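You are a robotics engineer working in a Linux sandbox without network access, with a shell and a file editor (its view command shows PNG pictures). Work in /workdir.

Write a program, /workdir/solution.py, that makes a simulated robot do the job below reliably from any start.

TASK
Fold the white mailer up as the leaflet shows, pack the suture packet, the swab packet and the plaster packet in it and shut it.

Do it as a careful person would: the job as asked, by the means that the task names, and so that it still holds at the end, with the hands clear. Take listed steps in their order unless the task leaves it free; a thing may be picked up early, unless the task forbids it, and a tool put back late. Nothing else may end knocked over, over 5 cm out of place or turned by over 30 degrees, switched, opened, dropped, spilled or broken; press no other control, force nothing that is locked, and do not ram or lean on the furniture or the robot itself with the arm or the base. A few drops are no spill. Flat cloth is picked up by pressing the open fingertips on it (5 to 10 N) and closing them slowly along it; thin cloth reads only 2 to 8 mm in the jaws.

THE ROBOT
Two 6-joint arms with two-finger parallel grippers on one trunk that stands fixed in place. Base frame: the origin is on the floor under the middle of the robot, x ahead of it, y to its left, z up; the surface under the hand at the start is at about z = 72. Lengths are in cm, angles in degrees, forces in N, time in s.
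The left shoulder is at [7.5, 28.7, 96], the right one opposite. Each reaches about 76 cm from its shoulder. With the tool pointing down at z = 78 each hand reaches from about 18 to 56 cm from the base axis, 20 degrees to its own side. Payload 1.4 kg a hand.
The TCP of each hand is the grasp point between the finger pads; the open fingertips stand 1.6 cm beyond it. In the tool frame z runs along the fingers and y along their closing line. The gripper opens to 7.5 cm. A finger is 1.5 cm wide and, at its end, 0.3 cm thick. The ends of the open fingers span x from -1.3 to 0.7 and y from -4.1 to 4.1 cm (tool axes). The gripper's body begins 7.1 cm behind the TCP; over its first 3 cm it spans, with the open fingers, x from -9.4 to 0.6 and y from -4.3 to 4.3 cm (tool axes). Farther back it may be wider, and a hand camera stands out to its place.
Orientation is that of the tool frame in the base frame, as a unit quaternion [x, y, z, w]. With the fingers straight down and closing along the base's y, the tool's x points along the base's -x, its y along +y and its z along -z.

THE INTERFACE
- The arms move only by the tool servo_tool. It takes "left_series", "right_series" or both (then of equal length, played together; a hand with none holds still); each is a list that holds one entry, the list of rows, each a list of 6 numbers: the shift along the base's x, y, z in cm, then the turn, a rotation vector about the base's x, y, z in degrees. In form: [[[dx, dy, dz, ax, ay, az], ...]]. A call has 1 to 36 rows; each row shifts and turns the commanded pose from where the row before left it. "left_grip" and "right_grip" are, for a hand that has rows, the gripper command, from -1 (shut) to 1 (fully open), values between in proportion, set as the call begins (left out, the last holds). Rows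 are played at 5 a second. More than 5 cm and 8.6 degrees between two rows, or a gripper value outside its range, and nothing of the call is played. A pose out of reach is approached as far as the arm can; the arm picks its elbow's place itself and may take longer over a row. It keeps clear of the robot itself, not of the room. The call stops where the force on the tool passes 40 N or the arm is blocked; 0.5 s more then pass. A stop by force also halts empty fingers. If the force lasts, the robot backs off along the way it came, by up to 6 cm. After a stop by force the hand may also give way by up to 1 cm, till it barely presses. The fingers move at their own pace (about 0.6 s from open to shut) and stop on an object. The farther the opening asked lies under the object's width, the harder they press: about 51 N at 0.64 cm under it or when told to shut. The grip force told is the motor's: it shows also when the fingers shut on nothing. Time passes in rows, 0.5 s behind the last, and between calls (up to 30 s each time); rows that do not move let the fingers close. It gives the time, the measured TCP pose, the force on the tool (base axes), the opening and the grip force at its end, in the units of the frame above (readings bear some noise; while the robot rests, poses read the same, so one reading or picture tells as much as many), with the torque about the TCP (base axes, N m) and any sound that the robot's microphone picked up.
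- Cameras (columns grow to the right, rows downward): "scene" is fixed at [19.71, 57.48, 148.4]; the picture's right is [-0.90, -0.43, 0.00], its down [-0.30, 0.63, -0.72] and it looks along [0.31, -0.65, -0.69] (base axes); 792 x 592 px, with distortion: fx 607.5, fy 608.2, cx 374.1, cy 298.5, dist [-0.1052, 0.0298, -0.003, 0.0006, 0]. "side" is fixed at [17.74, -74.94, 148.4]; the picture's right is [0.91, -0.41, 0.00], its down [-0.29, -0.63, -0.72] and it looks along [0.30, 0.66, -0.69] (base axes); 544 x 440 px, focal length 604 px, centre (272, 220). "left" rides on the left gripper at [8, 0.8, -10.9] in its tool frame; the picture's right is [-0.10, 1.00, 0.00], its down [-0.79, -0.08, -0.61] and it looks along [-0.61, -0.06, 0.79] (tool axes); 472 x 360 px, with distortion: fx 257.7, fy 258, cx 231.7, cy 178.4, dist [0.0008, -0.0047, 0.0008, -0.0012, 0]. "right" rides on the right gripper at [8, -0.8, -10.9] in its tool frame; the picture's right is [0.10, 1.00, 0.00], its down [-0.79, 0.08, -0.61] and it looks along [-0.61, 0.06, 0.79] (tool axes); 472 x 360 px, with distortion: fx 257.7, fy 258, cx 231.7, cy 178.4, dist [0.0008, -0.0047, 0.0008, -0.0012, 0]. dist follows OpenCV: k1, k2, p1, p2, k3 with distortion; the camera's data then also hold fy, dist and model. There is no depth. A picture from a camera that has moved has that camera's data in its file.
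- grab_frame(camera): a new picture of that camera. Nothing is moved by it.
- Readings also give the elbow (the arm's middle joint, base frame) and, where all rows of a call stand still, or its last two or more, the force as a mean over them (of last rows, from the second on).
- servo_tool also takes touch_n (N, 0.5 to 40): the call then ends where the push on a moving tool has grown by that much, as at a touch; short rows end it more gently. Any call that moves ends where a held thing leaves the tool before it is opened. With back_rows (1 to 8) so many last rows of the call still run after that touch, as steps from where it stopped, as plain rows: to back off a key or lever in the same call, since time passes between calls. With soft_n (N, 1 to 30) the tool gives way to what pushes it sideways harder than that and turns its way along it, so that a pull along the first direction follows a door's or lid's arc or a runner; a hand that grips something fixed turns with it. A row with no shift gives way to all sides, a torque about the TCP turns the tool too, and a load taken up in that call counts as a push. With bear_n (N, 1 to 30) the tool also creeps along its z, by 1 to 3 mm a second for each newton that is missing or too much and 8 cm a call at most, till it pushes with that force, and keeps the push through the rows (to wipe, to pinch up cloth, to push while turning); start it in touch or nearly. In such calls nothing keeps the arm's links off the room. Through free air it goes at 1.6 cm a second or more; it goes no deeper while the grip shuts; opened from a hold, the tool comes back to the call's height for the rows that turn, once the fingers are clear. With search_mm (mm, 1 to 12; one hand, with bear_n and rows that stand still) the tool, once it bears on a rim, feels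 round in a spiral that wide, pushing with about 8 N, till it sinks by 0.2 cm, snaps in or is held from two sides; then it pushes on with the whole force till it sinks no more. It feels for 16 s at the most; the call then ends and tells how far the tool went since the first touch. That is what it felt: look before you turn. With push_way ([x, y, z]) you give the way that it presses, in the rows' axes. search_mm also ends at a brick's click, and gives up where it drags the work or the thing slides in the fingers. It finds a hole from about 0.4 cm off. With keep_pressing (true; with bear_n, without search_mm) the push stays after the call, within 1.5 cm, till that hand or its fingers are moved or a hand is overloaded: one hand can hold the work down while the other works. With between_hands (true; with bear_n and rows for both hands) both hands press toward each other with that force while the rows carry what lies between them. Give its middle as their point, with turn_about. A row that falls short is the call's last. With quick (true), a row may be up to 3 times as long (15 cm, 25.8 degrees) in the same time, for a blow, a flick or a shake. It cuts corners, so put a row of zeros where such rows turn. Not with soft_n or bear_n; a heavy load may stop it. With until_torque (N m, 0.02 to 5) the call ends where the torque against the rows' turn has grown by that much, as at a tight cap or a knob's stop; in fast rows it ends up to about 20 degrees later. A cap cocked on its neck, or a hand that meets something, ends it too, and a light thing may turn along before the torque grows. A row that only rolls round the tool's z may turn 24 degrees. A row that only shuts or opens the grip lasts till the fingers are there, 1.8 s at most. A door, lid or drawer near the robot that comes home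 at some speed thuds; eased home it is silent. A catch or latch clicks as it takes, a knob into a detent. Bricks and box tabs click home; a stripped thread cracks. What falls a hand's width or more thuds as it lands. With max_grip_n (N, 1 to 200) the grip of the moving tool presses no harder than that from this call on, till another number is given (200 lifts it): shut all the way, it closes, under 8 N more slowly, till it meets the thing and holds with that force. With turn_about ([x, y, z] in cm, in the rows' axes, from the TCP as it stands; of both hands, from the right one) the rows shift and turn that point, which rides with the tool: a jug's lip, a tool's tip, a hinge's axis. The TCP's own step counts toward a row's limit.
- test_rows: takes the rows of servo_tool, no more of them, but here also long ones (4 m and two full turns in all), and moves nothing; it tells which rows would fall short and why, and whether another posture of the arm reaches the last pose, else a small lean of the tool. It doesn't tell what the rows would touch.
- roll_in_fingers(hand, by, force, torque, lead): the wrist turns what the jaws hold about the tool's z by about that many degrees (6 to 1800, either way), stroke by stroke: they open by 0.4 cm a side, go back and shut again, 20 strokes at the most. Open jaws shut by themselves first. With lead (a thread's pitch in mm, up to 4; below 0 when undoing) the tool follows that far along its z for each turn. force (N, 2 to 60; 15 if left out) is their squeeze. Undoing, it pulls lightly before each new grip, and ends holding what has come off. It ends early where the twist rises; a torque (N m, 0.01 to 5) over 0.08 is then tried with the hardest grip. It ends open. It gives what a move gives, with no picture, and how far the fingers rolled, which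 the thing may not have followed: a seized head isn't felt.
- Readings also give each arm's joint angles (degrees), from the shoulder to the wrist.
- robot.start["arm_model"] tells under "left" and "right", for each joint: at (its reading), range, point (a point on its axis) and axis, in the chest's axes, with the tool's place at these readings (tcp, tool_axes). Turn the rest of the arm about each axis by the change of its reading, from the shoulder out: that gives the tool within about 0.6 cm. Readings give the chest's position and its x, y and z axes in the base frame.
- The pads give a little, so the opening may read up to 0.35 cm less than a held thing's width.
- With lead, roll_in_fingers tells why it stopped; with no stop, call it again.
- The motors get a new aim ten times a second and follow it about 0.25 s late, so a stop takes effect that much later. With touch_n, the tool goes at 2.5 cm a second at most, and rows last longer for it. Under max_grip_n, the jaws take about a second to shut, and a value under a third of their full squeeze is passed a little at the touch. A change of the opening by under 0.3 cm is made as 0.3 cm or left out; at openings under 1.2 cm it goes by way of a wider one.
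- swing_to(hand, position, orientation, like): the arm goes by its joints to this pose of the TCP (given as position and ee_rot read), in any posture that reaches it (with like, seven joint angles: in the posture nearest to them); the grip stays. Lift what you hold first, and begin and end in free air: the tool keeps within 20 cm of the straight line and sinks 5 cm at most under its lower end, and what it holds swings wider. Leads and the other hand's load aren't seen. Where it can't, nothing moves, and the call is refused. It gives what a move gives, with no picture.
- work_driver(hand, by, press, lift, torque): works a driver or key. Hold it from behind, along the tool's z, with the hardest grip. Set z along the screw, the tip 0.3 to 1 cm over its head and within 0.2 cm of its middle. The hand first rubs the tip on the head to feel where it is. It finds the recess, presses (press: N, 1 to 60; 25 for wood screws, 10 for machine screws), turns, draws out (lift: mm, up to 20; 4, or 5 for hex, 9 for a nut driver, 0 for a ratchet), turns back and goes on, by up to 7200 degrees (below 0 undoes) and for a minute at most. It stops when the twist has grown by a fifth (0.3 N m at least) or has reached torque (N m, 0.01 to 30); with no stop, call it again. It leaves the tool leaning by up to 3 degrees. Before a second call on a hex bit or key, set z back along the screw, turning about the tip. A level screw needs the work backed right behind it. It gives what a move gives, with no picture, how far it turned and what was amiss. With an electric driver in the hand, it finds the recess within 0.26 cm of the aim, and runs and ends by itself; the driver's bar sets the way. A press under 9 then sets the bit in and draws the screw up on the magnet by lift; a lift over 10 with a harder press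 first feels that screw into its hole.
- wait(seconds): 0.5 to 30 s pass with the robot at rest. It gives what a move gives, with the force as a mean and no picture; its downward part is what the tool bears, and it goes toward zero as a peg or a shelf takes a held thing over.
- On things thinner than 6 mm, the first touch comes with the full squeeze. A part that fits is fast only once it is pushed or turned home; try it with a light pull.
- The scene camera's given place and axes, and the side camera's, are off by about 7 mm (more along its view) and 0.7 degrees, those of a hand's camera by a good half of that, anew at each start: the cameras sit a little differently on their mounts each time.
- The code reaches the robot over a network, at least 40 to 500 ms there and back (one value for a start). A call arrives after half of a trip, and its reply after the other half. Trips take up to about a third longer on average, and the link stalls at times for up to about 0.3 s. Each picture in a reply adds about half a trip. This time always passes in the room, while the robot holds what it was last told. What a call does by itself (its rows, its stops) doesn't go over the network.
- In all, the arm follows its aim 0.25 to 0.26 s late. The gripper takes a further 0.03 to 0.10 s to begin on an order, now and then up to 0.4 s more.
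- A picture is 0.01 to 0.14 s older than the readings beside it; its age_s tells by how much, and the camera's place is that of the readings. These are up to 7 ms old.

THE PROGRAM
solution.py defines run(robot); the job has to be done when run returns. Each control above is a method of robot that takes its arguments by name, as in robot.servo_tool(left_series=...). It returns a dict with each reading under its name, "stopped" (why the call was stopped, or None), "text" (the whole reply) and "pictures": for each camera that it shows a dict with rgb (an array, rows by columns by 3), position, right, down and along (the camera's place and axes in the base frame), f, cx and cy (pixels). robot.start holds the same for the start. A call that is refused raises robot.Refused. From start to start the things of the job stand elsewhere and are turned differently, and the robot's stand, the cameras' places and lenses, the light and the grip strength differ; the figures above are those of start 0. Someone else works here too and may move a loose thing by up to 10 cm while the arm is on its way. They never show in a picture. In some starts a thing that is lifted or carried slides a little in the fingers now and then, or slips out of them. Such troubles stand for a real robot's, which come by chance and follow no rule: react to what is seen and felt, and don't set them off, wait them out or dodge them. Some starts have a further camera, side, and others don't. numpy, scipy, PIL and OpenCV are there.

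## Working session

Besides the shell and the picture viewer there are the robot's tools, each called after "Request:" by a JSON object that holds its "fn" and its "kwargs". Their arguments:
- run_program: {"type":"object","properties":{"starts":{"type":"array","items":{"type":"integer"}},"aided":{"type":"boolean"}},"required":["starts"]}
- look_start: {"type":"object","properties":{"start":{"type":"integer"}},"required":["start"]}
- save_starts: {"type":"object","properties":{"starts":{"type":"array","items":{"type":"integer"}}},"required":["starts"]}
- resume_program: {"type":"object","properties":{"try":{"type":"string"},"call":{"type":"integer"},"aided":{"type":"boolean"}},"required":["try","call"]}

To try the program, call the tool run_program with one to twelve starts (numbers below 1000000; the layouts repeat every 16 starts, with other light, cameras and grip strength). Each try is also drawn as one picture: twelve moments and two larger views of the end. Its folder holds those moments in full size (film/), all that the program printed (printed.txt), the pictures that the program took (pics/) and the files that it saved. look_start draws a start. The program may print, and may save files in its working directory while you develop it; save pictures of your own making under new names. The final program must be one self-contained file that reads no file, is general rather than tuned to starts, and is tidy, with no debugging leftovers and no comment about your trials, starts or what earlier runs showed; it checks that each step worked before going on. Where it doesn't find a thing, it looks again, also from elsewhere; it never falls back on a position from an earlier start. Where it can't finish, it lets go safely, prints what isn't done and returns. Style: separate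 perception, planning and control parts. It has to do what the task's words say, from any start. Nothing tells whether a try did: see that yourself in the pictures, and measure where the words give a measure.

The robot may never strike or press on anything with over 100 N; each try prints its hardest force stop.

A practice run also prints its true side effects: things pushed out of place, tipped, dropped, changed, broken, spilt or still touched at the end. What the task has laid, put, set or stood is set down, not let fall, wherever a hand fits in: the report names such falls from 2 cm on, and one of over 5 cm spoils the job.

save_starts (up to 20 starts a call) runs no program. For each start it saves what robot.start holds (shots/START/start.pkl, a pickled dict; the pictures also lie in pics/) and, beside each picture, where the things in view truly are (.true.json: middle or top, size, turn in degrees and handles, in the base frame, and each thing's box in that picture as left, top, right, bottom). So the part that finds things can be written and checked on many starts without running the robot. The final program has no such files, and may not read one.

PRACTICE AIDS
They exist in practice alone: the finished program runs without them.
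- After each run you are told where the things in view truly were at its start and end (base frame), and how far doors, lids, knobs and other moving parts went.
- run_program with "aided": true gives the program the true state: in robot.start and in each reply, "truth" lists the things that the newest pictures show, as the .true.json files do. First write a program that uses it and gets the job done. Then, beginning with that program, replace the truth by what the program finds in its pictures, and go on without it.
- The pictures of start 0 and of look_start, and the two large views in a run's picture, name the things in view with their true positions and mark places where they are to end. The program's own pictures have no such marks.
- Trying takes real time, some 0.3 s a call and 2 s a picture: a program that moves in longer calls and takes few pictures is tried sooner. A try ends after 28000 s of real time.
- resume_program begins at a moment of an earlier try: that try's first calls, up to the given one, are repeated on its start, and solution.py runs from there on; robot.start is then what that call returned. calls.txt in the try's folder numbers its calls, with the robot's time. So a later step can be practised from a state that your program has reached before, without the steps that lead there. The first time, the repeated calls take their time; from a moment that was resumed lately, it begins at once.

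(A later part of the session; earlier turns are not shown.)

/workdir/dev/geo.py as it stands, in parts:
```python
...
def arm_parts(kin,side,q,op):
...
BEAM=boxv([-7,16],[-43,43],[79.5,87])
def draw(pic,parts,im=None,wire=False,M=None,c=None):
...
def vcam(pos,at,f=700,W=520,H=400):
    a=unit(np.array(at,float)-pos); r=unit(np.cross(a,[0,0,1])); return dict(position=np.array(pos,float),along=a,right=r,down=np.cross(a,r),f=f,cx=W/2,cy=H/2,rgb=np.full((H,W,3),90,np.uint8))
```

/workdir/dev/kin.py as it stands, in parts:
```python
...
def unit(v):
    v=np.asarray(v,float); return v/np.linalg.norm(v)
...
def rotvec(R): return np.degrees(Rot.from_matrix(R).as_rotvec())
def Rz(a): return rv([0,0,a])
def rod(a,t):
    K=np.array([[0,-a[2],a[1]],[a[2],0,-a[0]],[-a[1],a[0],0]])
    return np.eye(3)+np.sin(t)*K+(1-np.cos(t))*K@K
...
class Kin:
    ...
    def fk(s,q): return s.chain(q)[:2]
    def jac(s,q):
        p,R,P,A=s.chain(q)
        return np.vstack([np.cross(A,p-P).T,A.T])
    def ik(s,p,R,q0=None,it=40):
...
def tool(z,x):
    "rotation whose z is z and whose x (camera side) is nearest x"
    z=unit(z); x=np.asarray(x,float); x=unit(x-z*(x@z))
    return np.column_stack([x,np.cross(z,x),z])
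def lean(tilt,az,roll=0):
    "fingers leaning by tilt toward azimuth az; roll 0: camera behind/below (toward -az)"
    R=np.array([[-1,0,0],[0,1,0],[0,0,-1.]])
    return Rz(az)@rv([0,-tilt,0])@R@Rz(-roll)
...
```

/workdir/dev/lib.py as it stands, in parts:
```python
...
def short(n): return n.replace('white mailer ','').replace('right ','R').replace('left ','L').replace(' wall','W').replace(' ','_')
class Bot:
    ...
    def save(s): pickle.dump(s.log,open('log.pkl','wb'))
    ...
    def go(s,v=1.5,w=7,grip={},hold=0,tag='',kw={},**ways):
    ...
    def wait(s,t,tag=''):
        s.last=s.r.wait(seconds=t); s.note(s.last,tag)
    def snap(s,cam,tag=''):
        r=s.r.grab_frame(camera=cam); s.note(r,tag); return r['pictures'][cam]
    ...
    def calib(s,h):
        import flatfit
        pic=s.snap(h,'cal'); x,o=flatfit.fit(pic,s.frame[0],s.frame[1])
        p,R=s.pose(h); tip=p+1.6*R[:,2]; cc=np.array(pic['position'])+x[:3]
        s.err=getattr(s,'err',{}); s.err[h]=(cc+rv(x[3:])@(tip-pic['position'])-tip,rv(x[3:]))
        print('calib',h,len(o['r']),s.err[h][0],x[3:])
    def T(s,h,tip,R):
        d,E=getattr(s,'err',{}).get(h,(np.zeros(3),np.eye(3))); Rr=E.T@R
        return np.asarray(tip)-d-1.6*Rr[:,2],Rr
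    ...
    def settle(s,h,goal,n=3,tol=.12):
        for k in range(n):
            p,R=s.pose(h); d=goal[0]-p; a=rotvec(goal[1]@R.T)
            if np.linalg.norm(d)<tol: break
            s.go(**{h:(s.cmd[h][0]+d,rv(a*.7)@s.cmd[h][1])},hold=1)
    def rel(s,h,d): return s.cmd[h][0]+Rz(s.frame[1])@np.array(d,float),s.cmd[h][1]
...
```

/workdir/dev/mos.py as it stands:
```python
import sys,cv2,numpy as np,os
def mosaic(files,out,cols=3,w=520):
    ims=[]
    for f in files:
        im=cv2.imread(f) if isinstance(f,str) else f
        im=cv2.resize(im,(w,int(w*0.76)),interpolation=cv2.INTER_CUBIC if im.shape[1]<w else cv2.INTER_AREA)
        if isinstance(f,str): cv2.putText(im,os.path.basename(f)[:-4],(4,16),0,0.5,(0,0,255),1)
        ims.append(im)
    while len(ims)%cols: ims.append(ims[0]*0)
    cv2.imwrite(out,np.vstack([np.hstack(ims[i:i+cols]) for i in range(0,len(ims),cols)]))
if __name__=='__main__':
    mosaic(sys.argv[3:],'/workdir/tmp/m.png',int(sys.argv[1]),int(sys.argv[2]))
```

View /workdir/tmp/m.png

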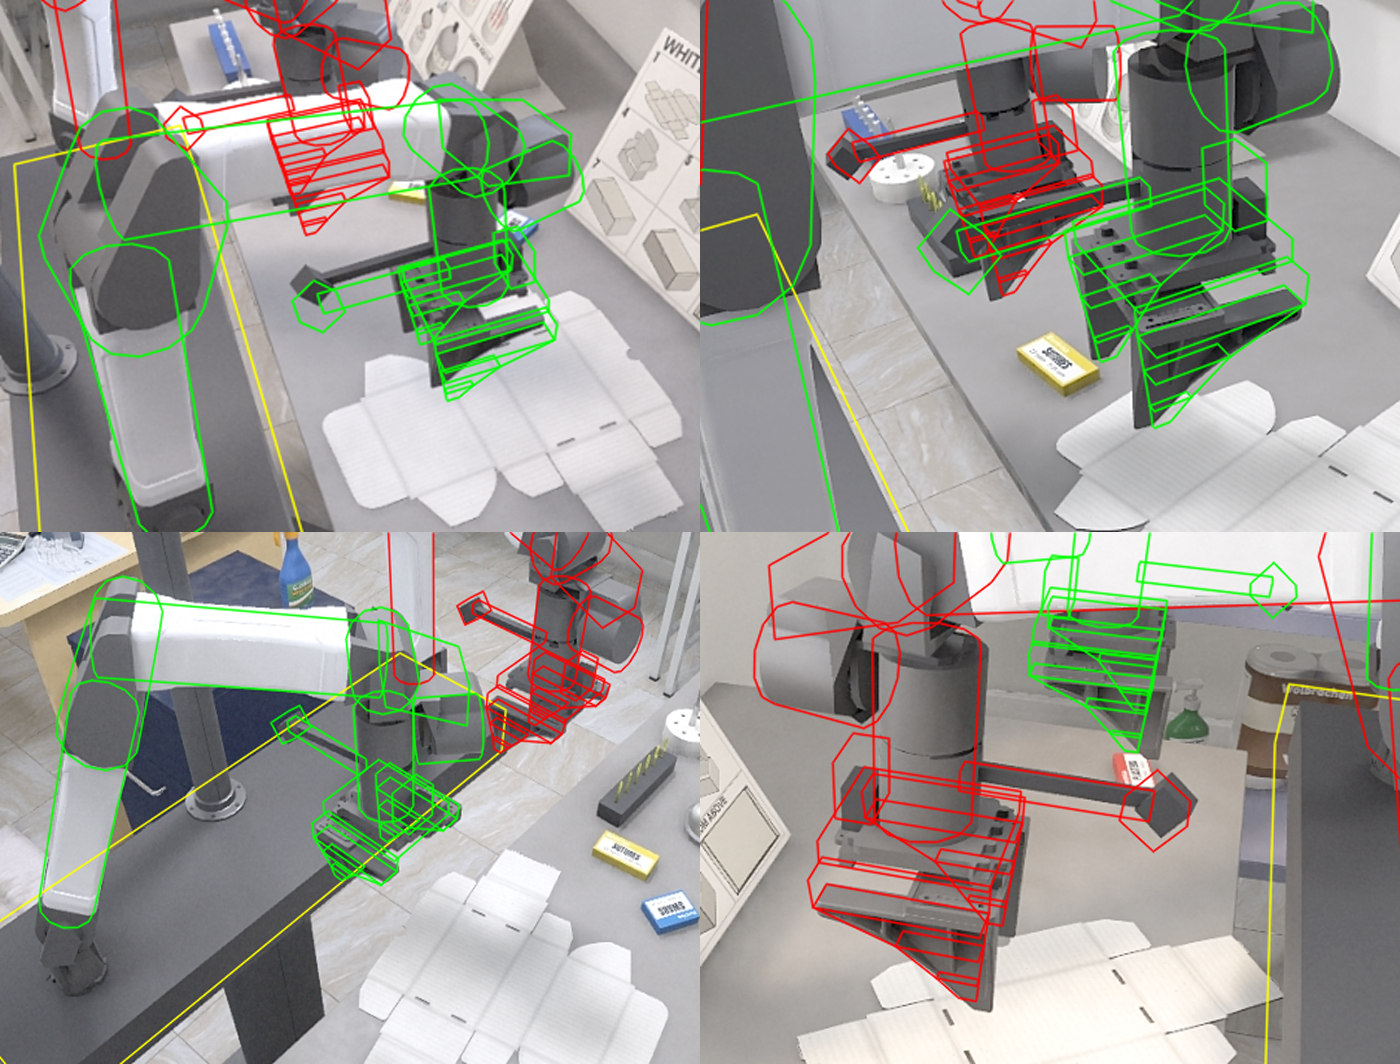

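```bash
cd /workdir; cat >> dev/geo.py <<'EOF'
from scipy.optimize import nnls
def dist(a,b):
    c=a.mean(0); W=1e3
    A=np.zeros((5,len(a)+len(b))); A[:3,:len(a)]=(a-c).T; A[:3,len(a):]=-(b-c).T; A[3,:len(a)]=W; A[4,len(a):]=W
    x,_=nnls(A,np.array([0,0,0,W,W]),maxiter=500); return np.linalg.norm(A[:3]@x)
def nearest(PA,PB,cut=8):
    best=(cut,None,None)
    sa={k:(v.mean(0),np.linalg.norm(v-v.mean(0),axis=1).max()) for k,v in PA.items()}
    sb={k:(v.mean(0),np.linalg.norm(v-v.mean(0),axis=1).max()) for k,v in PB.items()}
    pairs=sorted((np.linalg.norm(sa[i][0]-sb[j][0])-sa[i][1]-sb[j][1],i,j) for i in PA for j in PB)
    for lb,i,j in pairs:
        if lb>=best[0]: break
        d=dist(PA[i],PB[j])
        if d<best[0]: best=(d,i,j)
    return best
EOF
cat > dev/gen_guard.py <<'EOF'
from geo import *
import pickle
st=pickle.load(open('/workdir/shots/10/start.pkl','rb')); K={h:Kin(st,h) for h in('left','right')}
rng=np.random.default_rng(0); out=[]
while len(out)<150:
    body=len(out)>=110
    RL=lean(rng.uniform(0,50),rng.uniform(-110,-10),rng.uniform(-90,90)); RR=lean(rng.uniform(0,50),rng.uniform(10,110),rng.uniform(-90,90))
    pl=np.array([rng.uniform(35,45),rng.uniform(2,8),rng.uniform(75,82)]); pr=pl+[rng.uniform(-8,8),-1,rng.uniform(-3,5)]; far=pr+[0,-24,0]
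    if body: pl=np.array([35,30,90.]);RL=lean(0,0); RR=lean(rng.uniform(0,45),rng.uniform(-10,100),rng.uniform(-90,90)); far=np.array([40,rng.uniform(-20,0),rng.uniform(74,82)]); pr=far-[22,0,0]
    ql,e=K['left'].ik(pl,RL); qr,e2=K['right'].ik(far,RR); q2,e3=K['right'].ik(pr,RR,qr)
    if max(e,e2,0 if body else e3)>.05: continue
    A=arm_parts(K['left'],'left',ql,0);B=arm_parts(K['right'],'right',qr,0)
    if nearest(A,B)[0]<6 or min(nearest({k:v for k,v in X.items() if k!='upper'},{'b':BEAM})[0] for X in(A,B))<4: continue
    out.append((pl,RL,far,pr,RR))
pickle.dump(out,open('/workdir/tmp/guard_in.pkl','wb'))
EOF
cd dev; time python3 gen_guard.py; cd ..
cat > solution.py <<'EOF'
import sys; sys.path.insert(0,'/workdir/dev')
from lib import *
def run(robot):
    b=Bot(robot); b.go(left=([35,26,92],lean(10,0)),right=([35,-26,92],lean(10,0)),grip={'left':-1,'right':-1},v=3,hold=3)
    res=[]
    for pl,RL,far,pr,RR in pickle.load(open('/workdir/tmp/guard_in.pkl','rb')):
        l0=np.r_[pl-b.cmd['left'][0],rotvec(RL@b.cmd['left'][1].T)].tolist(); r0=np.r_[far-b.cmd['right'][0],rotvec(RR@b.cmd['right'][1].T)].tolist()
        n=24; r1=np.r_[(pr-far)/n,0,0,0].tolist()
        r=robot.test_rows(left_series=[[l0]+[[0]*6]*n],right_series=[[r0]+[r1]*n]); res.append(r['text'])
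    pickle.dump(res,open('guard_out.pkl','wb'))
EOF
```

```text
real	0m7.103s
user	0m7.113s
sys	0m0.108s
```

Request:
{"fn": "run_program", "kwargs": {"starts": [10]}}

```text
start 10: the program ran to its end; ended at 45 s after 151 calls; force stops 0; side effects: none; picture: runs/008_start10/film.png
truly, at the start (base frame, cm): white mailer middle [39.2, -7.0, 72.1], turned -89.0 degrees; suture packet middle [35.2, 26.6, 72.8], turned 143.0 degrees; white mailer inside top [39.6, -7.0, 72.3], turned -89.0 degrees; swab packet middle [55.9, 17.0, 72.8], turned -37.0 degrees; plaster packet middle [63.1, -27.2, 72.8], turned -47.0 degrees; white mailer right outer wall middle [39.3, -19.5, 72.1], turned to -0.0 degrees (shut 90.0, open 0.0); white mailer right front ear middle [30.9, -18.5, 72.1], turned to -0.0 degrees (shut 90.0, open 0.0); white mailer right wall top middle [39.3, -23.0, 72.1], turned to 0.0 degrees (shut 90.0, open 0.0); white mailer front wall middle [30.7, -7.1, 72.1], turned to 0.0 degrees (shut 90.0, open 0.0); white mailer right back ear middle [47.7, -18.3, 72.1], turned to 0.0 degrees (shut 90.0, open 0.0); white mailer right inner wall middle [39.4, -26.4, 72.1], turned to 0.0 degrees (shut 90.0, open 0.0); white mailer back wall middle [47.8, -6.9, 72.1], turned to -0.0 degrees (shut 90.0, open 0.0); white mailer right lid wing middle [56.2, -17.4, 72.1], turned to 0.0 degrees (shut 90.0, open 0.0); white mailer left front ear middle [30.7, 4.3, 72.1], turned to -0.0 degrees (shut 90.0, open 0.0); white mailer left outer wall middle [39.1, 5.5, 72.1], turned to -0.0 degrees (shut 90.0, open 0.0); white mailer lid middle [56.1, -6.9, 72.1], turned to -0.0 degrees (shut 90.0, open 0.0)
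truly, at the end (base frame, cm): white mailer middle [39.2, -7.0, 72.1], turned -89.0 degrees; suture packet middle [35.2, 26.6, 72.8], turned 143.0 degrees; white mailer inside top [39.6, -7.0, 72.3], turned -89.0 degrees; swab packet middle [55.9, 17.0, 72.8], turned -37.0 degrees; plaster packet middle [63.1, -27.2, 72.8], turned -47.0 degrees; white mailer right inner wall middle [39.4, -26.4, 72.1], turned to 0.0 degrees (shut 90.0, open 0.0); white mailer right wall top middle [39.3, -23.0, 72.1], turned to 0.0 degrees (shut 90.0, open 0.0); white mailer right outer wall middle [39.3, -19.5, 72.1], turned to -0.0 degrees (shut 90.0, open 0.0); white mailer right front ear middle [30.9, -18.5, 72.1], turned to -0.0 degrees (shut 90.0, open 0.0); suture hank middle [33.8, 41.1, 75.7], turned -90.0 degrees; suture hank middle [33.8, 44.1, 75.7], turned -90.0 degrees; white mailer left inner wall middle [39.0, 12.4, 72.1], turned to 0.0 degrees (shut 90.0, open 0.0); white mailer right back ear middle [47.7, -18.3, 72.1], turned to 0.0 degrees (shut 90.0, open 0.0); white mailer left wall top middle [39.0, 9.0, 72.1], turned to 0.0 degrees (shut 90.0, open 0.0); suture hank middle [33.8, 47.1, 75.7], turned -90.0 degrees; white mailer front wall middle [30.7, -7.1, 72.1], turned to 0.0 degrees (shut 90.0, open 0.0)
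truly, parts that move: white mailer right outer wall turns from 90 (shut) to 0 (open) degrees: -0 at the start, -0 to -0 on the way, -0 at the end; white mailer right front ear turns from 90 (shut) to 0 (open) degrees: -0 at the start, -0 to -0 on the way, -0 at the end; white mailer right wall top turns from 90 (shut) to 0 (open) degrees: 0 at the start, 0 to 0 on the way, 0 at the end; white mailer front wall turns from 90 (shut) to 0 (open) degrees: 0 at the start, 0 to 0 on the way, 0 at the end; white mailer right back ear turns from 90 (shut) to 0 (open) degrees: 0 at the start, 0 to 0 on the way, 0 at the end; white mailer right inner wall turns from 90 (shut) to 0 (open) degrees: 0 at the start, 0 to 0 on the way, 0 at the end; white mailer back wall turns from 90 (shut) to 0 (open) degrees: -0 at the start, -0 to -0 on the way, -0 at the end; white mailer right lid wing turns from 90 (shut) to 0 (open) degrees: 0 at the start, 0 to 0 on the way, 0 at the end
```

```bash
cd /workdir/dev; python3 - <<'EOF'
from geo import *
import pickle,re,collections
st=pickle.load(open('/workdir/shots/10/start.pkl','rb')); K={h:Kin(st,h) for h in('left','right')}
I=pickle.load(open('/workdir/tmp/guard_in.pkl','rb'));O=pickle.load(open('/workdir/runs/008_start10/guard_out.pkl','rb'))
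print(O[0][:400]);print(O[120][:400])
G=collections.defaultdict(list)
for k,((pl,RL,far,pr,RR),t) in enumerate(zip(I,O)):
    m=re.search(r'right hand would fall short[^(]*\(row (\d+): ([^;]*); short by ([\d.]+)',t)
    if not m: G['none'].append(0); continue
    row=int(m[1]);why=m[2];sh=float(m[3])
    if row<2: G['row1'].append(0); continue
    p=far+(pr-far)*(row-1)/24-unit(pr-far)*sh
    ql,e=K['left'].ik(pl,RL); q0,_=K['right'].ik(far,RR); qr,e2=K['right'].ik(p,RR,q0)
    A=arm_parts(K['left'],'left',ql,0);B=arm_parts(K['right'],'right',qr,0)
    if 'other arm' in why: d=nearest(A,B,12); G['arm',*sorted([d[1] or '',d[2] or ''])].append(round(d[0],1))
    elif 'body' in why: d=nearest({k:v for k,v in B.items() if k!='upper'},{'b':BEAM},12); G['body',d[1]].append(round(d[0],1))
    else: G[why[:30]].append(0)
for k,v in sorted(G.items(),key=str): print(k,[float(x) for x in sorted(v)])
EOF
```

```text
every row is in reach
right hand would fall short: row 25 (row 25: the arm would meet the robot's body; short by 1.2 cm and 0.0 degrees; no clear posture reaches the last pose from here; it does with the tool turned by [-10.0, 10.0, 5.0] degrees about the base axes)
none [0.0, 0.0, 0.0, 0.0, 0.0, 0.0, 0.0, 0.0, 0.0, 0.0, 0.0, 0.0, 0.0, 0.0, 0.0, 0.0, 0.0, 0.0, 0.0, 0.0, 0.0, 0.0, 0.0, 0.0, 0.0, 0.0, 0.0, 0.0, 0.0, 0.0, 0.0, 0.0, 0.0, 0.0]
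('arm', 'bar', 'bar') [0.0]
('arm', 'bar', 'motor') [0.0]
('arm', 'cam', 'plate') [0.0]
('arm', 'crank', 'crank') [0.0]
('arm', 'crank', 'fa3') [0.0]
('arm', 'crank', 'fb2') [0.0]
('arm', 'crank', 'motor') [0.0]
('arm', 'crank', 'plate') [0.0, 0.0, 0.0]
('arm', 'fa1', 'fa2') [0.0, 0.0]
('arm', 'fa1', 'fb3') [0.0]
('arm', 'fa1', 'plate') [0.0]
('arm', 'fa2', 'fb2') [0.0]
('arm', 'fa2', 'motor') [0.0]
('arm', 'fa2', 'plate') [0.0, 0.0, 0.0, 0.0, 1.3]
('arm', 'fa3', 'fb2') [0.0]
('arm', 'fa3', 'fb3') [0.0]
('arm', 'fa3', 'motor') [0.0, 0.0]
('arm', 'fa3', 'plate') [0.0, 0.0, 0.0, 0.4]
('arm', 'fb1', 'plate') [0.2]
('arm', 'fb2', 'fb2') [0.0]
('arm', 'fb2', 'fb3') [0.0, 0.0, 0.0, 0.0, 0.0, 0.0]
('arm', 'fb2', 'motor') [0.0]
('arm', 'fb2', 'plate') [0.0, 0.3]
('arm', 'fb3', 'plate') [0.0, 0.0, 0.0, 0.0]
('arm', 'j4', 'j5') [1.1]
('arm', 'j4', 'l4') [0.9]
('arm', 'j5', 'j5') [0.3, 0.3, 0.4, 0.4, 0.5, 0.5, 0.5, 0.5, 0.6]
('arm', 'j5', 'l4') [0.1, 0.3, 0.5, 0.8]
('arm', 'j5', 'motor') [0.7]
('arm', 'j5', 'plate') [0.0, 0.0, 0.4, 0.4, 0.5]
('arm', 'motor', 'plate') [0.0, 0.0]
('arm', 'plate', 'plate') [0.0, 0.0, 0.0, 0.0, 0.0, 0.0, 0.0, 0.4, 1.2]
('body', 'cam') [0.0, 0.0, 0.0, 0.0, 0.0, 0.0, 0.0, 0.0, 0.0, 0.0, 0.0, 0.1, 0.1, 0.1, 0.1, 0.2, 0.4, 1.9]
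('body', 'fa2') [0.0, 0.1]
('body', 'motor') [0.0, 0.0]
('body', 'plate') [0.0, 0.0, 0.0, 0.0, 0.0, 0.0, 0.0, 0.0, 0.0, 0.0, 0.0, 0.0, 0.0, 0.0, 0.1, 0.1, 0.1, 0.3]
```

```bash
cd /workdir
cat >> dev/geo.py <<'EOF'
# ---- mailer: flat polygons (u,v), parent, hinge point, hinge axis
def rect(u0,u1,v0,v1): return [(u0,v0),(u1,v0),(u1,v1),(u0,v1)]
PAN={'base':(None,None,None,rect(-5.4,5.4,-9.32,9.32)),
 'front':('base',(-5.4,0),(0,1),rect(-11.7,-5.4,-9.1,9.1)),
 'back':('base',(5.4,0),(0,-1),rect(5.4,11.72,-9.1,9.1)),
 'lid':('back',(11.72,0),(0,-1),rect(11.72,22.2,-8.35,8.35)),
 'tuck':('lid',(22.2,0),(0,-1),[(22.2,-7.9),(25.9,-7.85),(27.3,-7.25),(27.9,-5.85),(27.9,5.85),(27.3,7.25),(25.9,7.85),(22.2,7.9)])}
for S_,g in(('L',1),('R',-1)):
    m=lambda pts:[(u,g*v) for u,v in pts]
    PAN[S_+'fe']=('front',(0,g*9.0),(g,0),m([(-5.85,9),(-5.85,13.7),(-6.2,14.1),(-9.95,14.1),(-11.38,11.65),(-11.45,9)]))
    PAN[S_+'be']=('back',(0,g*9.0),(g,0),m([(5.85,9),(5.85,13.7),(6.2,14.1),(9.95,14.1),(11.33,11.65),(11.4,9)]))
    PAN[S_+'out']=('base',(0,g*9.32),(g,0),m(rect(-5.52,5.52,9.32,15.64)))
    PAN[S_+'top']=(S_+'out',(0,g*15.64),(g,0),m(rect(-5.15,5.15,15.64,16.3)))
    PAN[S_+'in']=(S_+'top',(0,g*16.3),(g,0),m([(-5.15,16.3),(5.15,16.3),(4.85,22.5),(-4.85,22.5)]))
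    PAN[S_+'wing']=('lid',(0,g*8.25),(g,0),m([(11.9,8.25),(12.6,10.3),(14.2,12.25),(16.4,13.73),(19.6,13.73),(21.45,8.25)]))
def frames(ang):
    F={}
    for n,(par,pt,ax,poly) in PAN.items():
        if par is None: F[n]=(np.eye(3),np.zeros(3)); continue
        R=rod(np.array([*ax,0.]),np.radians(ang.get(n,ang.get(n[1:],0) if n[0] in 'LR' else 0))); c=np.array([*pt,.15]); Rp,tp=F[par]
        F[n]=(Rp@R,Rp@(c-R@c)+tp)
    return F
def panels(ang,frame=(np.zeros(3),0)):
    F=frames(ang); out={}
    for n,(_,_,_,poly) in PAN.items():
        v=np.array([[u,w,z] for u,w in poly for z in(0,.3)]); out[n]=(v@F[n][0].T+F[n][1])@Rz(frame[1]).T+frame[0]
    return out
import pickle
_st=pickle.load(open('/workdir/shots/10/start.pkl','rb')); KIN={h:Kin(_st,h) for h in('left','right')}
def solve(h,tip,R,q0=None):
    best=None
    for q in ([q0] if q0 is not None else [])+[[25,20,100,30,90,0],[0,20,110,10,40,-60],[40,20,110,10,130,60]]:
        r=KIN[h].ik(np.asarray(tip)-1.6*R[:,2],R,q)
        if best is None or r[1]<best[1]: best=r
        if r[1]<.02: break
    return best
def check(frame,ang,hands,view=None,quiet=False):
    "hands: {side:(tip in box frame,R in box frame,opening)}"
    B=panels(ang,frame); A={}; txt=''
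    for h,(t,R,op) in hands.items():
        q,e=solve(h,frame[0]+Rz(frame[1])@np.array(t,float),Rz(frame[1])@R); A[h]=arm_parts(KIN[h],h,q,op)
        body={k:v for k,v in A[h].items() if k!='upper'}
        bm=nearest(body,{'b':BEAM}); low=min((v[:,2].min()-72,k) for k,v in body.items() if k[:2] not in('fa','fb'))
        hit=[(n,nearest(body,{n:v},1.0)) for n,v in B.items()]
        txt+=f"{h[0]}: q={np.round(q).astype(int)} {'IKFAIL%.1f'%e if e>.05 else ''} beam {bm[0]:.1f}{bm[1] or ''} low {low[0]:.1f}{low[1]} "+' '.join(f"{n}:{d[1]}={d[0]:.1f}" for n,d in hit if d[1])+' | '
    if len(A)==2: d=nearest(A['left'],A['right']); txt+=f"arms {d[0]:.1f} {d[1]} {d[2]}"
    if not quiet: print(txt)
    if view is not None:
        cols={'left':(200,140,110),'right':(110,180,110)}
        parts=[(v,(250,250,250) if n[1:] not in('fe','be','wing') else (170,220,255)) for n,v in B.items()]+[(v,cols[h]) for h in A for k,v in A[h].items() if k not in('upper','elbow')]
        return draw(vcam(frame[0]+view,frame[0]+[0,0,8]),parts)
EOF
cd dev; python3 - <<'EOF'
from geo import *
from mos import mosaic
fr=(np.array([39.2,-7,72.]),0.6); ims=[]
for L,Rr,a in [(((2,5,.3),lean(25,-70),3.75),((-12,-6,1),lean(8,0,80),0),{}),
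   (((2,6,.3),lean(35,-85),3.75),((-12,-7,.2),lean(8,0,80),0),{}),
   (((2,6,.3),lean(35,-85),3.75),((-12,-7,.2),tool([.15,.5,-1],[0,-1,0]),0),{}),
   (((2,6,.3),lean(35,-85),3.75),((-7,-7,4),tool([.3,.6,-1],[0,-1,0]),0),{'front':80}),
   (((2,6,.3),lean(35,-85),3.75),((-2,-7,3),tool([.3,.6,-1],[0,-1,0]),0),{'front':140}),
   ]:
    ims.append(check(fr,a,{'left':L,'right':Rr},np.array([70,-25,45])))
mosaic(ims,'/workdir/tmp/m.png',3,520)
EOF
```

```text
l: q=[ 40  49  94  15  78 -27]  beam 8.0 low 7.1cam base:fa0=0.0 | r: q=[ 47  27 133  15  96 -33]  beam 5.5plate low 9.0plate front:fb0=0.7 | arms 4.9 j4 j5
l: q=[ 35  46 102   7  64 -44]  beam 8.0 low 4.7cam base:fa0=0.0 | r: q=[ 46  28 135  12  96 -35]  beam 5.6plate low 8.2plate front:fb0=0.0 | arms 4.9 plate j5
l: q=[ 35  46 102   7  64 -44]  beam 8.0 low 4.7cam base:fa0=0.0 | r: q=[ 32  19 155 -15  72 -57]  beam 5.0plate low 6.5cam front:fb0=0.0 | arms 8.0 None None
l: q=[ 35  46 102   7  64 -44]  beam 8.0 low 4.7cam base:fa0=0.0 | r: q=[ 27  13 152 -12  70 -63]  beam 8.0 low 9.3cam front:fb1=0.1 Rfe:fb1=0.4 | arms 8.0 None None
l: q=[ 35  46 102   7  64 -44]  beam 8.0 low 4.7cam base:fa0=0.0 front:fb1=0.0 Lfe:fb2=0.0 | r: q=[ 22  22 141  -9  68 -68]  beam 8.0 low 8.3cam front:fb0=0.0 | arms 5.2 fb3 fb2
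```

View /workdir/tmp/m.png

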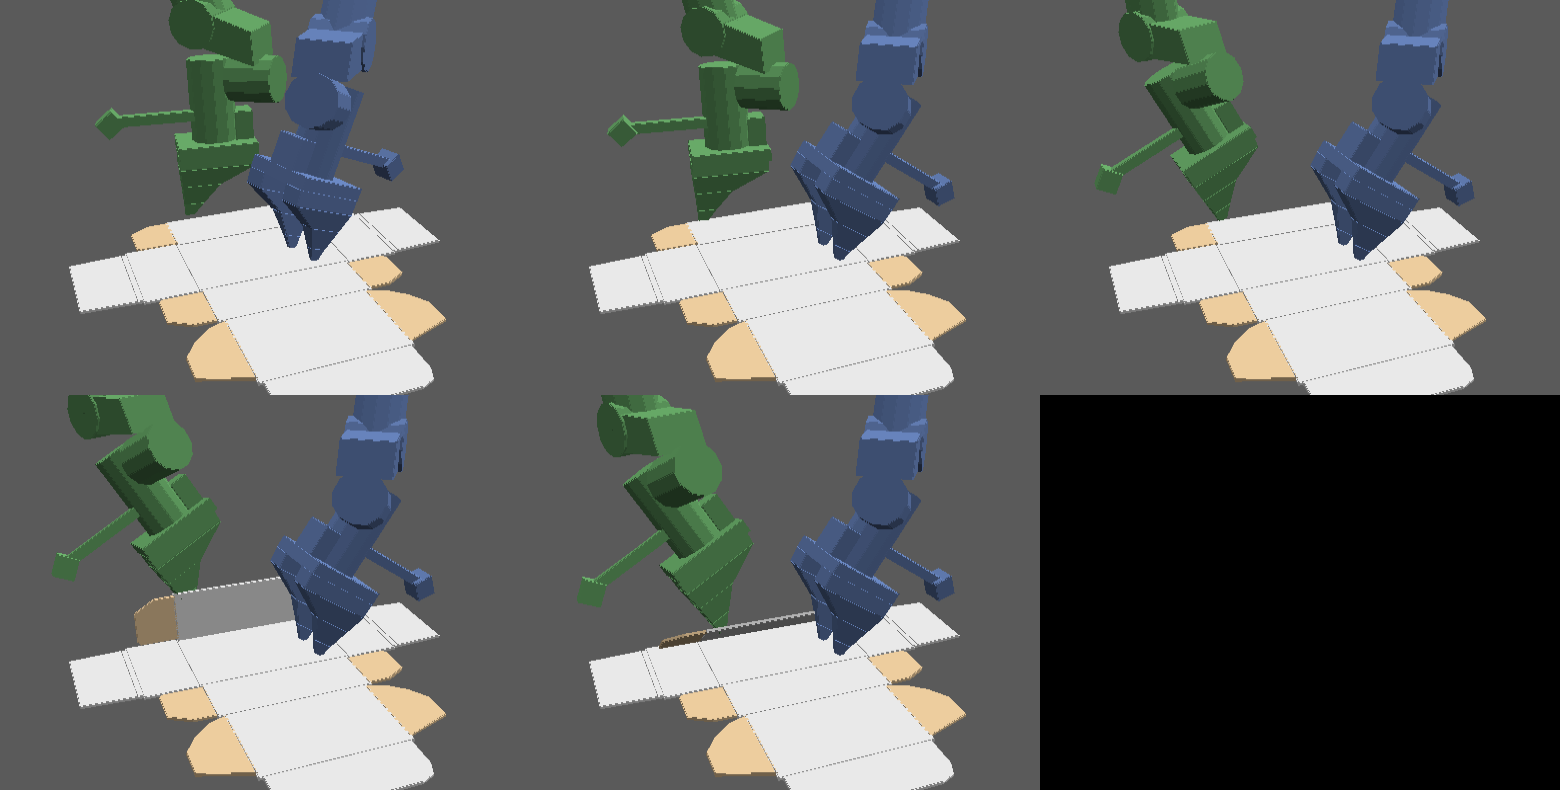

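```bash
cd /workdir; cat > solution.py <<'EOF'
import sys; sys.path.insert(0,'/workdir/dev')
from lib import *
np.set_printoptions(precision=2,suppress=True,linewidth=200)
def run(robot):
    b=Bot(robot); b.frame=(np.array([39.2,-7,72.]),0.6)
    try:
        RR=tool([.15,.5,-1],[0,-1,0]); RL=lean(30,-85,0)
        b.go(right=([29,-22,86],RR),left=b.T('left',b.B(3,6,6),RL),grip={'left':-.6,'right':-1},v=3,hold=2); b.calib('left')
        g=b.T('left',b.B(3.5,6,1.5),RL); b.go(left=g,hold=1); b.settle('left',g)
        b.go(left=b.rel('left',[0,0,-2.8]),hold=2); b.st('left','hold')
        b.go(right=b.T('right',b.B(-12,-7,6),RR),v=3,hold=2); b.calib('right')
        g=b.T('right',b.B(-12.5,-6,1.2),RR); b.go(right=g,hold=1); b.settle('right',g); b.st('right')
        b.go(right=b.rel('right',[0,0,-1.1]),hold=1); b.st('right','down')
        for k in range(3):
            b.go(right=b.rel('right',[.8,0,0]),hold=1); b.st('right','in')
        for k in range(8):
            b.go(right=b.rel('right',[.06*k,0,.6]),hold=1); b.st('right','up')
        b.snap('right')
        for u in (-7.5,-5.5,-3.5,-1.5):
            b.go(right=b.T('right',b.B(u,-6,3.5),RR),hold=1); b.st('right','push')
            b.go(right=b.T('right',b.B(-12.5,-6,3.5),RR),hold=1); b.st('right','back')
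        b.wait(4); b.st('right','later')
    except SystemExit: pass
    finally: b.save()
EOF
```

```text
(no output)
```

Request:
{"fn": "run_program", "kwargs": {"starts": [10], "aided": true}}

```text
start 10: the program ran to its end; ended at 55 s after 35 calls; force stops 0; side effects: kit box is still touched; picture: runs/009_start10/film.png
truly, at the start (base frame, cm): white mailer middle [39.2, -7.0, 72.1], turned -89.0 degrees; suture packet middle [35.2, 26.6, 72.8], turned 143.0 degrees; white mailer inside top [39.6, -7.0, 72.3], turned -89.0 degrees; swab packet middle [55.9, 17.0, 72.8], turned -37.0 degrees; plaster packet middle [63.1, -27.2, 72.8], turned -47.0 degrees; white mailer right outer wall middle [39.3, -19.5, 72.1], turned to -0.0 degrees (shut 90.0, open 0.0); white mailer right front ear middle [30.9, -18.5, 72.1], turned to -0.0 degrees (shut 90.0, open 0.0); white mailer right wall top middle [39.3, -23.0, 72.1], turned to 0.0 degrees (shut 90.0, open 0.0); white mailer front wall middle [30.7, -7.1, 72.1], turned to 0.0 degrees (shut 90.0, open 0.0); white mailer right back ear middle [47.7, -18.3, 72.1], turned to 0.0 degrees (shut 90.0, open 0.0); white mailer right inner wall middle [39.4, -26.4, 72.1], turned to 0.0 degrees (shut 90.0, open 0.0); white mailer back wall middle [47.8, -6.9, 72.1], turned to -0.0 degrees (shut 90.0, open 0.0); white mailer right lid wing middle [56.2, -17.4, 72.1], turned to 0.0 degrees (shut 90.0, open 0.0); white mailer left front ear middle [30.7, 4.3, 72.1], turned to -0.0 degrees (shut 90.0, open 0.0); white mailer left outer wall middle [39.1, 5.5, 72.1], turned to -0.0 degrees (shut 90.0, open 0.0); white mailer lid middle [56.1, -6.9, 72.1], turned to -0.0 degrees (shut 90.0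, open 0.0)
truly, at the end (base frame, cm): white mailer middle [39.3, -7.2, 72.1], turned -89.0 degrees; suture packet middle [35.2, 26.6, 72.8], turned 143.0 degrees; white mailer inside top [39.7, -7.2, 72.3], turned -89.0 degrees; swab packet middle [55.9, 17.0, 72.8], turned -37.0 degrees; plaster packet middle [63.1, -27.2, 72.8], turned -47.0 degrees; white mailer left outer wall middle [39.2, 5.3, 72.2], turned to 0.0 degrees (shut 90.0, open 0.0); white mailer left back ear middle [47.6, 4.3, 72.2], turned to 0.0 degrees (shut 90.0, open 0.0); white mailer right front ear middle [31.0, -18.6, 72.2], turned to 0.0 degrees (shut 90.0, open 0.0); white mailer front wall middle [30.8, -7.3, 72.2], turned to 0.0 degrees (shut 90.0, open 0.0); white mailer back wall middle [47.9, -7.1, 72.1], turned to 0.0 degrees (shut 90.0, open 0.0); white mailer left wall top middle [39.2, 8.8, 72.2], turned to -0.0 degrees (shut 90.0, open 0.0); white mailer left front ear middle [30.8, 4.1, 72.2], turned to 0.0 degrees (shut 90.0, open 0.0); white mailer left inner wall middle [39.1, 12.2, 72.2], turned to -0.0 degrees (shut 90.0, open 0.0); white mailer left lid wing middle [56.2, 3.5, 72.1], turned to 0.0 degrees (shut 90.0, open 0.0); white mailer right outer wall middle [39.4, -19.7, 72.2], turned to 0.0 degrees (shut 90.0, open 0.0); white mailer lid middle [56.3, -7.0, 72.2], turned to -0.0 degrees (shut 90.0, open 0.0)
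truly, parts that move: white mailer right outer wall turns from 90 (shut) to 0 (open) degrees: -0 at the start, -0 to -0 on the way, 0 at the end; white mailer right front ear turns from 90 (shut) to 0 (open) degrees: -0 at the start, -0 to -0 on the way, 0 at the end; white mailer right wall top turns from 90 (shut) to 0 (open) degrees: 0 at the start, 0 to 0 on the way, -0 at the end; white mailer front wall turns from 90 (shut) to 0 (open) degrees: 0 at the start, 0 to 0 on the way, 0 at the end; white mailer right back ear turns from 90 (shut) to 0 (open) degrees: 0 at the start, 0 to 0 on the way, 0 at the end; white mailer right inner wall turns from 90 (shut) to 0 (open) degrees: 0 at the start, 0 to 0 on the way, 0 at the end; white mailer back wall turns from 90 (shut) to 0 (open) degrees: -0 at the start, -0 to -0 on the way, 0 at the end; white mailer right lid wing turns from 90 (shut) to 0 (open) degrees: 0 at the start, 0 to 0 on the way, 0 at the end
calib left 162 [ 0.32  0.98 -0.58] [1.61 3.76 0.61]
hold t=11.4 l tip=[3.37 6.05 0.46] F=[-4.2, 5.1, 14.0]  box [39.2, -7.0, 72.1] -89.0 t0
calib right 100 [-0.   -0.8  -0.07] [-1.15 -0.75 -1.01]
 t=19.3 r tip=[-12.77  -6.1    1.09] F=[1.1, -0.5, 0.9]  box [39.2, -7.0, 72.1] -90.0 t0
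down t=20.5 r tip=[-12.97  -6.25   0.29] F=[-1.7, -1.6, 12.6]  box [39.2, -7.0, 72.1] -90.0 t0
in t=21.7 r tip=[-12.86  -6.38   0.24] F=[-6.1, -4.0, 13.4]  box [39.2, -7.1, 72.1] -90.0 t0
in t=22.9 r tip=[-12.75  -6.42   0.25] F=[-7.8, -4.3, 15.9]  box [39.2, -7.1, 72.1] -90.0 t0
in t=24.0 r tip=[-12.71  -6.45   0.24] F=[-7.7, -4.1, 18.7]  box [39.2, -7.1, 72.1] -90.0 t0
up t=25.2 r tip=[-12.7   -6.45   0.28] F=[-6.3, -1.6, 8.0]  box [39.2, -7.1, 72.1] -90.0 t0
up t=26.4 r tip=[-11.89  -6.48   0.48] F=[-1.8, 0.3, -1.9]  box [39.3, -7.1, 72.1] -89.0 t0
up t=27.5 r tip=[-11.31  -6.27   1.05] F=[-1.4, 0.4, -2.5]  box [39.3, -7.1, 72.1] -89.0 t0
up t=28.7 r tip=[-11.08  -6.29   1.57] F=[-1.2, 0.6, -2.8]  box [39.3, -7.1, 72.1] -89.0 t0
up t=29.9 r tip=[-10.95  -6.31   2.2 ] F=[-1.6, 1.5, -2.9]  box [39.3, -7.1, 72.1] -89.0 t0
up t=31.1 r tip=[-10.63  -6.29   2.79] F=[-1.1, 0.4, -2.9]  box [39.3, -7.1, 72.1] -89.0 t0
up t=32.2 r tip=[-10.29  -6.29   3.38] F=[-0.7, 0.5, -2.4]  box [39.3, -7.1, 72.1] -89.0 t0
up t=33.4 r tip=[-9.8  -6.38  3.91] F=[-1.4, 0.6, -2.5]  box [39.3, -7.1, 72.1] -89.0 t0
push t=35.2 r tip=[-8.22 -6.45  3.37] F=[-2.8, 0.0, 0.8]  box [39.3, -7.1, 72.1] -89.0 t0
back t=37.0 r tip=[-12.75  -6.27   3.16] F=[2.7, -0.6, -2.2]  box [39.3, -7.1, 72.1] -89.0 t0
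push t=38.9 r tip=[-5.34 -5.98  3.82] F=[-3.2, -0.4, 1.1]  box [39.3, -7.1, 72.1] -89.0 t0
back t=40.9 r tip=[-12.61  -6.23   3.22] F=[2.7, 0.1, -0.7]  box [39.3, -7.1, 72.1] -89.0 t0
push t=43.1 r tip=[-3.51 -5.97  3.7 ] F=[-3.8, -0.7, 0.3]  box [39.3, -7.1, 72.1] -89.0 t0
back t=45.2 r tip=[-12.75  -6.11   3.13] F=[3.0, 0.3, -2.3]  box [39.3, -7.2, 72.1] -89.0 t0
push t=47.8 r tip=[-1.54 -5.98  3.75] F=[-2.8, 0.1, 0.3]  box [39.3, -7.2, 72.1] -89.0 t0
back t=50.4 r tip=[-12.73  -6.21   3.09] F=[3.5, 0.6, -2.0]  box [39.3, -7.2, 72.1] -89.0 t0
later t=55.1 r tip=[-12.71  -6.19   3.11] F=[3.6, 0.0, -1.6]  box [39.3, -7.2, 72.1] -89.0 t0
```

```bash
cd /workdir/dev; python3 - <<'EOF'
from geo import *
np.set_printoptions(precision=2,suppress=True,linewidth=200)
for h in('right','left'):
  D=[];T=[]
  for run in('004','007','009'):
    L=pickle.load(open(f'../runs/{run}_start10/log.pkl','rb'))
    for e in L[1:]:
        if h+'_position' not in e: continue
        q=np.array(e[h+'_joint angles'])[J]; qc,err=KIN[h].ik(*e['cmd'][h],q)
        if np.abs(q-qc).max()>8: continue
        Jm=KIN[h].jac(q); tau=Jm.T@np.r_[np.array(e[h+'_wrist_force'])/100,e[h+'_ft_torque']]
        D.append(q-qc);T.append(tau)
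        if run=='009' and h=='right' and 19<e['t']<31: print(e['t'],q-qc,tau)
  D=np.array(D);T=np.array(T)
  for j in range(6):
    k=np.polyfit(np.radians(D[:,j]),T[:,j],1); print(h,j,'kp %.1f off %.2f res %.2f range'%(k[0],k[1],np.std(T[:,j]-np.polyval(k,np.radians(D[:,j])))),D[:,j].min().round(1),D[:,j].max().round(1))
EOF
```

```text
19.3 [-0.49 -0.05 -0.62  0.38 -0.5  -0.66] [-0.25 -0.31 -0.39 -0.16  0.14 -0.07]
20.5 [-0.49 -1.29 -0.43  1.72 -0.5  -0.46] [ 0.04 -2.43 -0.76 -0.2  -0.18 -0.05]
21.7 [ 0.28 -1.91  1.02  0.73 -0.07  0.58] [ 0.18 -1.59  1.39  0.85 -0.26  0.2 ]
22.9 [ 0.19 -2.25  1.31  1.85 -1.27  1.47] [ 0.34 -1.77  1.85  1.23 -0.5   0.36]
24.0 [ 0.33 -2.51  1.41  3.18 -2.09  1.9 ] [ 0.39 -2.5   1.36  1.14 -0.63  0.34]
25.2 [ 0.33 -0.89  1.4   1.66 -2.19  1.7 ] [ 0.66 -0.54  1.71  1.06 -0.59  0.31]
26.4 [ 0.11  0.65  0.86  0.05 -1.17  0.77] [ 0.33  0.73  0.9   0.39 -0.23  0.12]
27.5 [ 0.26  0.97  0.69 -1.06 -0.71  0.72] [ 0.29  0.83  0.85  0.36 -0.19  0.11]
28.7 [ 0.28  1.16  0.7  -1.12 -0.63  0.64] [ 0.27  0.81  0.76  0.28 -0.17  0.12]
29.9 [ 0.38  1.01  0.87 -1.14 -0.53  0.73] [ 0.58  0.84  0.77  0.29 -0.31  0.1 ]
right 0 kp 37.9 off 0.11 res 0.24 range -0.8 1.2
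right 1 kp 26.3 off -0.23 res 0.72 range -3.4 2.1
right 2 kp 54.1 off 0.07 res 0.51 range -1.6 1.4
right 3 kp 2.7 off 0.17 res 0.60 range -1.6 3.9
right 4 kp 8.5 off 0.02 res 0.21 range -2.2 0.8
right 5 kp 6.6 off -0.02 res 0.08 range -4.8 1.9
left 0 kp 36.3 off -0.23 res 0.25 range -0.4 0.7
left 1 kp 61.3 off -0.50 res 0.60 range -3.9 0.9
left 2 kp 56.6 off -0.28 res 0.46 range -1.0 1.1
left 3 kp 14.6 off -0.26 res 0.32 range -1.5 3.5
left 4 kp 7.9 off -0.07 res 0.11 range -0.9 0.9
left 5 kp 7.6 off 0.05 res 0.07 range -0.2 1.5
```

```bash
cd /workdir; cat > solution.py <<'EOF'
import sys; sys.path.insert(0,'/workdir/dev')
from lib import *
np.set_printoptions(precision=2,suppress=True,linewidth=200)
def run(robot):
    b=Bot(robot); rng=np.random.default_rng(1)
    try:
        R0={'right':lean(28,75),'left':lean(28,-75)}; p0={'right':np.array([38,-12,82.]),'left':np.array([38,12,82.])}
        b.go(**{h:(p0[h],R0[h]) for h in S},grip={'left':-1,'right':-1},v=3,hold=2)
        q0={h:b.kin[h].ik(p0[h],R0[h],b.q(h))[0] for h in S}
        for k in range(24):
            d=rng.choice([-1,1],6)*rng.uniform(1,4,6)
            b.go(**{h:b.kin[h].fk(q0[h]+d) for h in S},v=.8,w=2.5,hold=2,tag='free')
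        b.go(**{h:(p0[h]+[0,0,-6],R0[h]) for h in S},hold=2)
        b.go(**{h:(p0[h]+[0,0,-9.6],R0[h]) for h in S},v=.4,hold=3,tag='press')
        for d in [(0,0,-.5),(1.5,0,-.5),(3,0,-.5),(0,0,-.5),(-1.5,0,-.5),(-3,0,-.5),(0,0,-.5),(0,1.2,-.5),(0,-1.2,-.5),(0,0,-.5),(0,0,0),(0,0,.4),(0,0,.8),(0,0,1.2)]:
            b.go(**{h:(p0[h]+[0,0,-9.6]+np.array(d)*[1,1 if h=='left' else -1,1],R0[h]) for h in S},v=.4,hold=3,tag='press')
    except SystemExit: pass
    finally: b.save()
EOF
```

```text
(no output)
```

Request:
{"fn": "run_program", "kwargs": {"starts": [3], "aided": true}}

```text
start 3: the program ran to its end; ended at 97 s after 41 calls; force stops 0; side effects: kit box is still touched; kit box right inner is still touched; picture: runs/010_start3/film.png
truly, at the start (base frame, cm): white mailer middle [35.3, 5.6, 72.1], turned -92.0 degrees; suture packet middle [37.5, 37.2, 72.8], turned 17.0 degrees; white mailer inside top [35.7, 5.6, 72.3], turned -92.0 degrees; swab packet middle [58.9, 28.5, 72.8], turned -123.0 degrees; plaster packet middle [42.7, -40.2, 72.8], turned -45.0 degrees; suture hank middle [33.8, 58.1, 75.7], turned -90.0 degrees; suture hank middle [33.8, 55.1, 75.7], turned -90.0 degrees; suture hank middle [33.8, 61.1, 75.7], turned -90.0 degrees; suture hank middle [33.8, 52.1, 75.7], turned -90.0 degrees; suture hank middle [33.8, 49.1, 75.7], turned -90.0 degrees; suture hank middle [33.8, 46.1, 75.7], turned -90.0 degrees; hank block middle [33.8, 53.5, 73.4], turned -90.0 degrees; white mailer right front ear middle [26.6, -5.5, 72.1], turned to -0.0 degrees (shut 90.0, open 0.0); domed lid middle [48.3, 55.0, 75.5], turned -90.0 degrees; white mailer right outer wall middle [34.9, -6.9, 72.1], turned to -0.0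 degrees (shut 90.0, open 0.0); white mailer right wall top middle [34.8, -10.4, 72.1], turned to 0.0 degrees (shut 90.0, open 0.0)
truly, at the end (base frame, cm): white mailer middle [35.4, 5.6, 72.2], turned -92.0 degrees; suture packet middle [37.5, 37.2, 72.8], turned 17.0 degrees; white mailer inside top [35.8, 5.6, 72.3], turned -92.0 degrees; swab packet middle [58.9, 28.5, 72.8], turned -123.0 degrees; plaster packet middle [42.7, -40.2, 72.8], turned -45.0 degrees; white mailer right wall top middle [34.9, -10.4, 72.2], turned to -0.2 degrees (shut 90.0, open 0.0); white mailer right inner wall middle [34.8, -13.8, 72.1], turned to 0.1 degrees (shut 90.0, open 0.0); white mailer right outer wall middle [35.0, -6.9, 72.2], turned to 0.0 degrees (shut 90.0, open 0.0); white mailer left back ear middle [44.1, 16.7, 72.2], turned to 0.0 degrees (shut 90.0, open 0.0); white mailer left outer wall middle [35.8, 18.1, 72.2], turned to 0.0 degrees (shut 90.0, open 0.0); white mailer right back ear middle [43.4, -6.0, 72.2], turned to 0.0 degrees (shut 90.0, open 0.0); white mailer back wall middle [43.9, 5.3, 72.2], turned to 0.0 degrees (shut 90.0, open 0.0); white mailer left wall top middle [35.9, 21.6, 72.2], turned to -0.0 degrees (shut 90.0, open 0.0); white mailer left front ear middle [27.3, 17.2, 72.1], turned to -0.0 degrees (shut 90.0, open 0.0); white mailer right front ear middle [26.6, -5.5, 72.2], turned to 0.0 degrees (shut 90.0, open 0.0); white mailer left inner wall middle [36.0, 25.0, 72.2], turned to -0.0 degrees (shut 90.0, open 0.0)
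truly, parts that move: white mailer right front ear turns from 90 (shut) to 0 (open) degrees: -0 at the start, -0 to -0 on the way, 0 at the end; white mailer right outer wall turns from 90 (shut) to 0 (open) degrees: -0 at the start, -0 to -0 on the way, 0 at the end; white mailer right wall top turns from 90 (shut) to 0 (open) degrees: 0 at the start, -0.2 to 0 on the way, -0.2 at the end; white mailer left outer wall turns from 90 (shut) to 0 (open) degrees: -0 at the start, -0 to -0 on the way, 0 at the end; white mailer right inner wall turns from 90 (shut) to 0 (open) degrees: 0 at the start, 0 to 0.2 on the way, 0.1 at the end; white mailer left back ear turns from 90 (shut) to 0 (open) degrees: 0 at the start, 0 to 0 on the way, 0 at the end; white mailer left wall top turns from 90 (shut) to 0 (open) degrees: 0 at the start, 0 to 0 on the way, -0 at the end; white mailer back wall turns from 90 (shut) to 0 (open) degrees: -0 at the start, -0 to -0 on the way, 0 at the end
```

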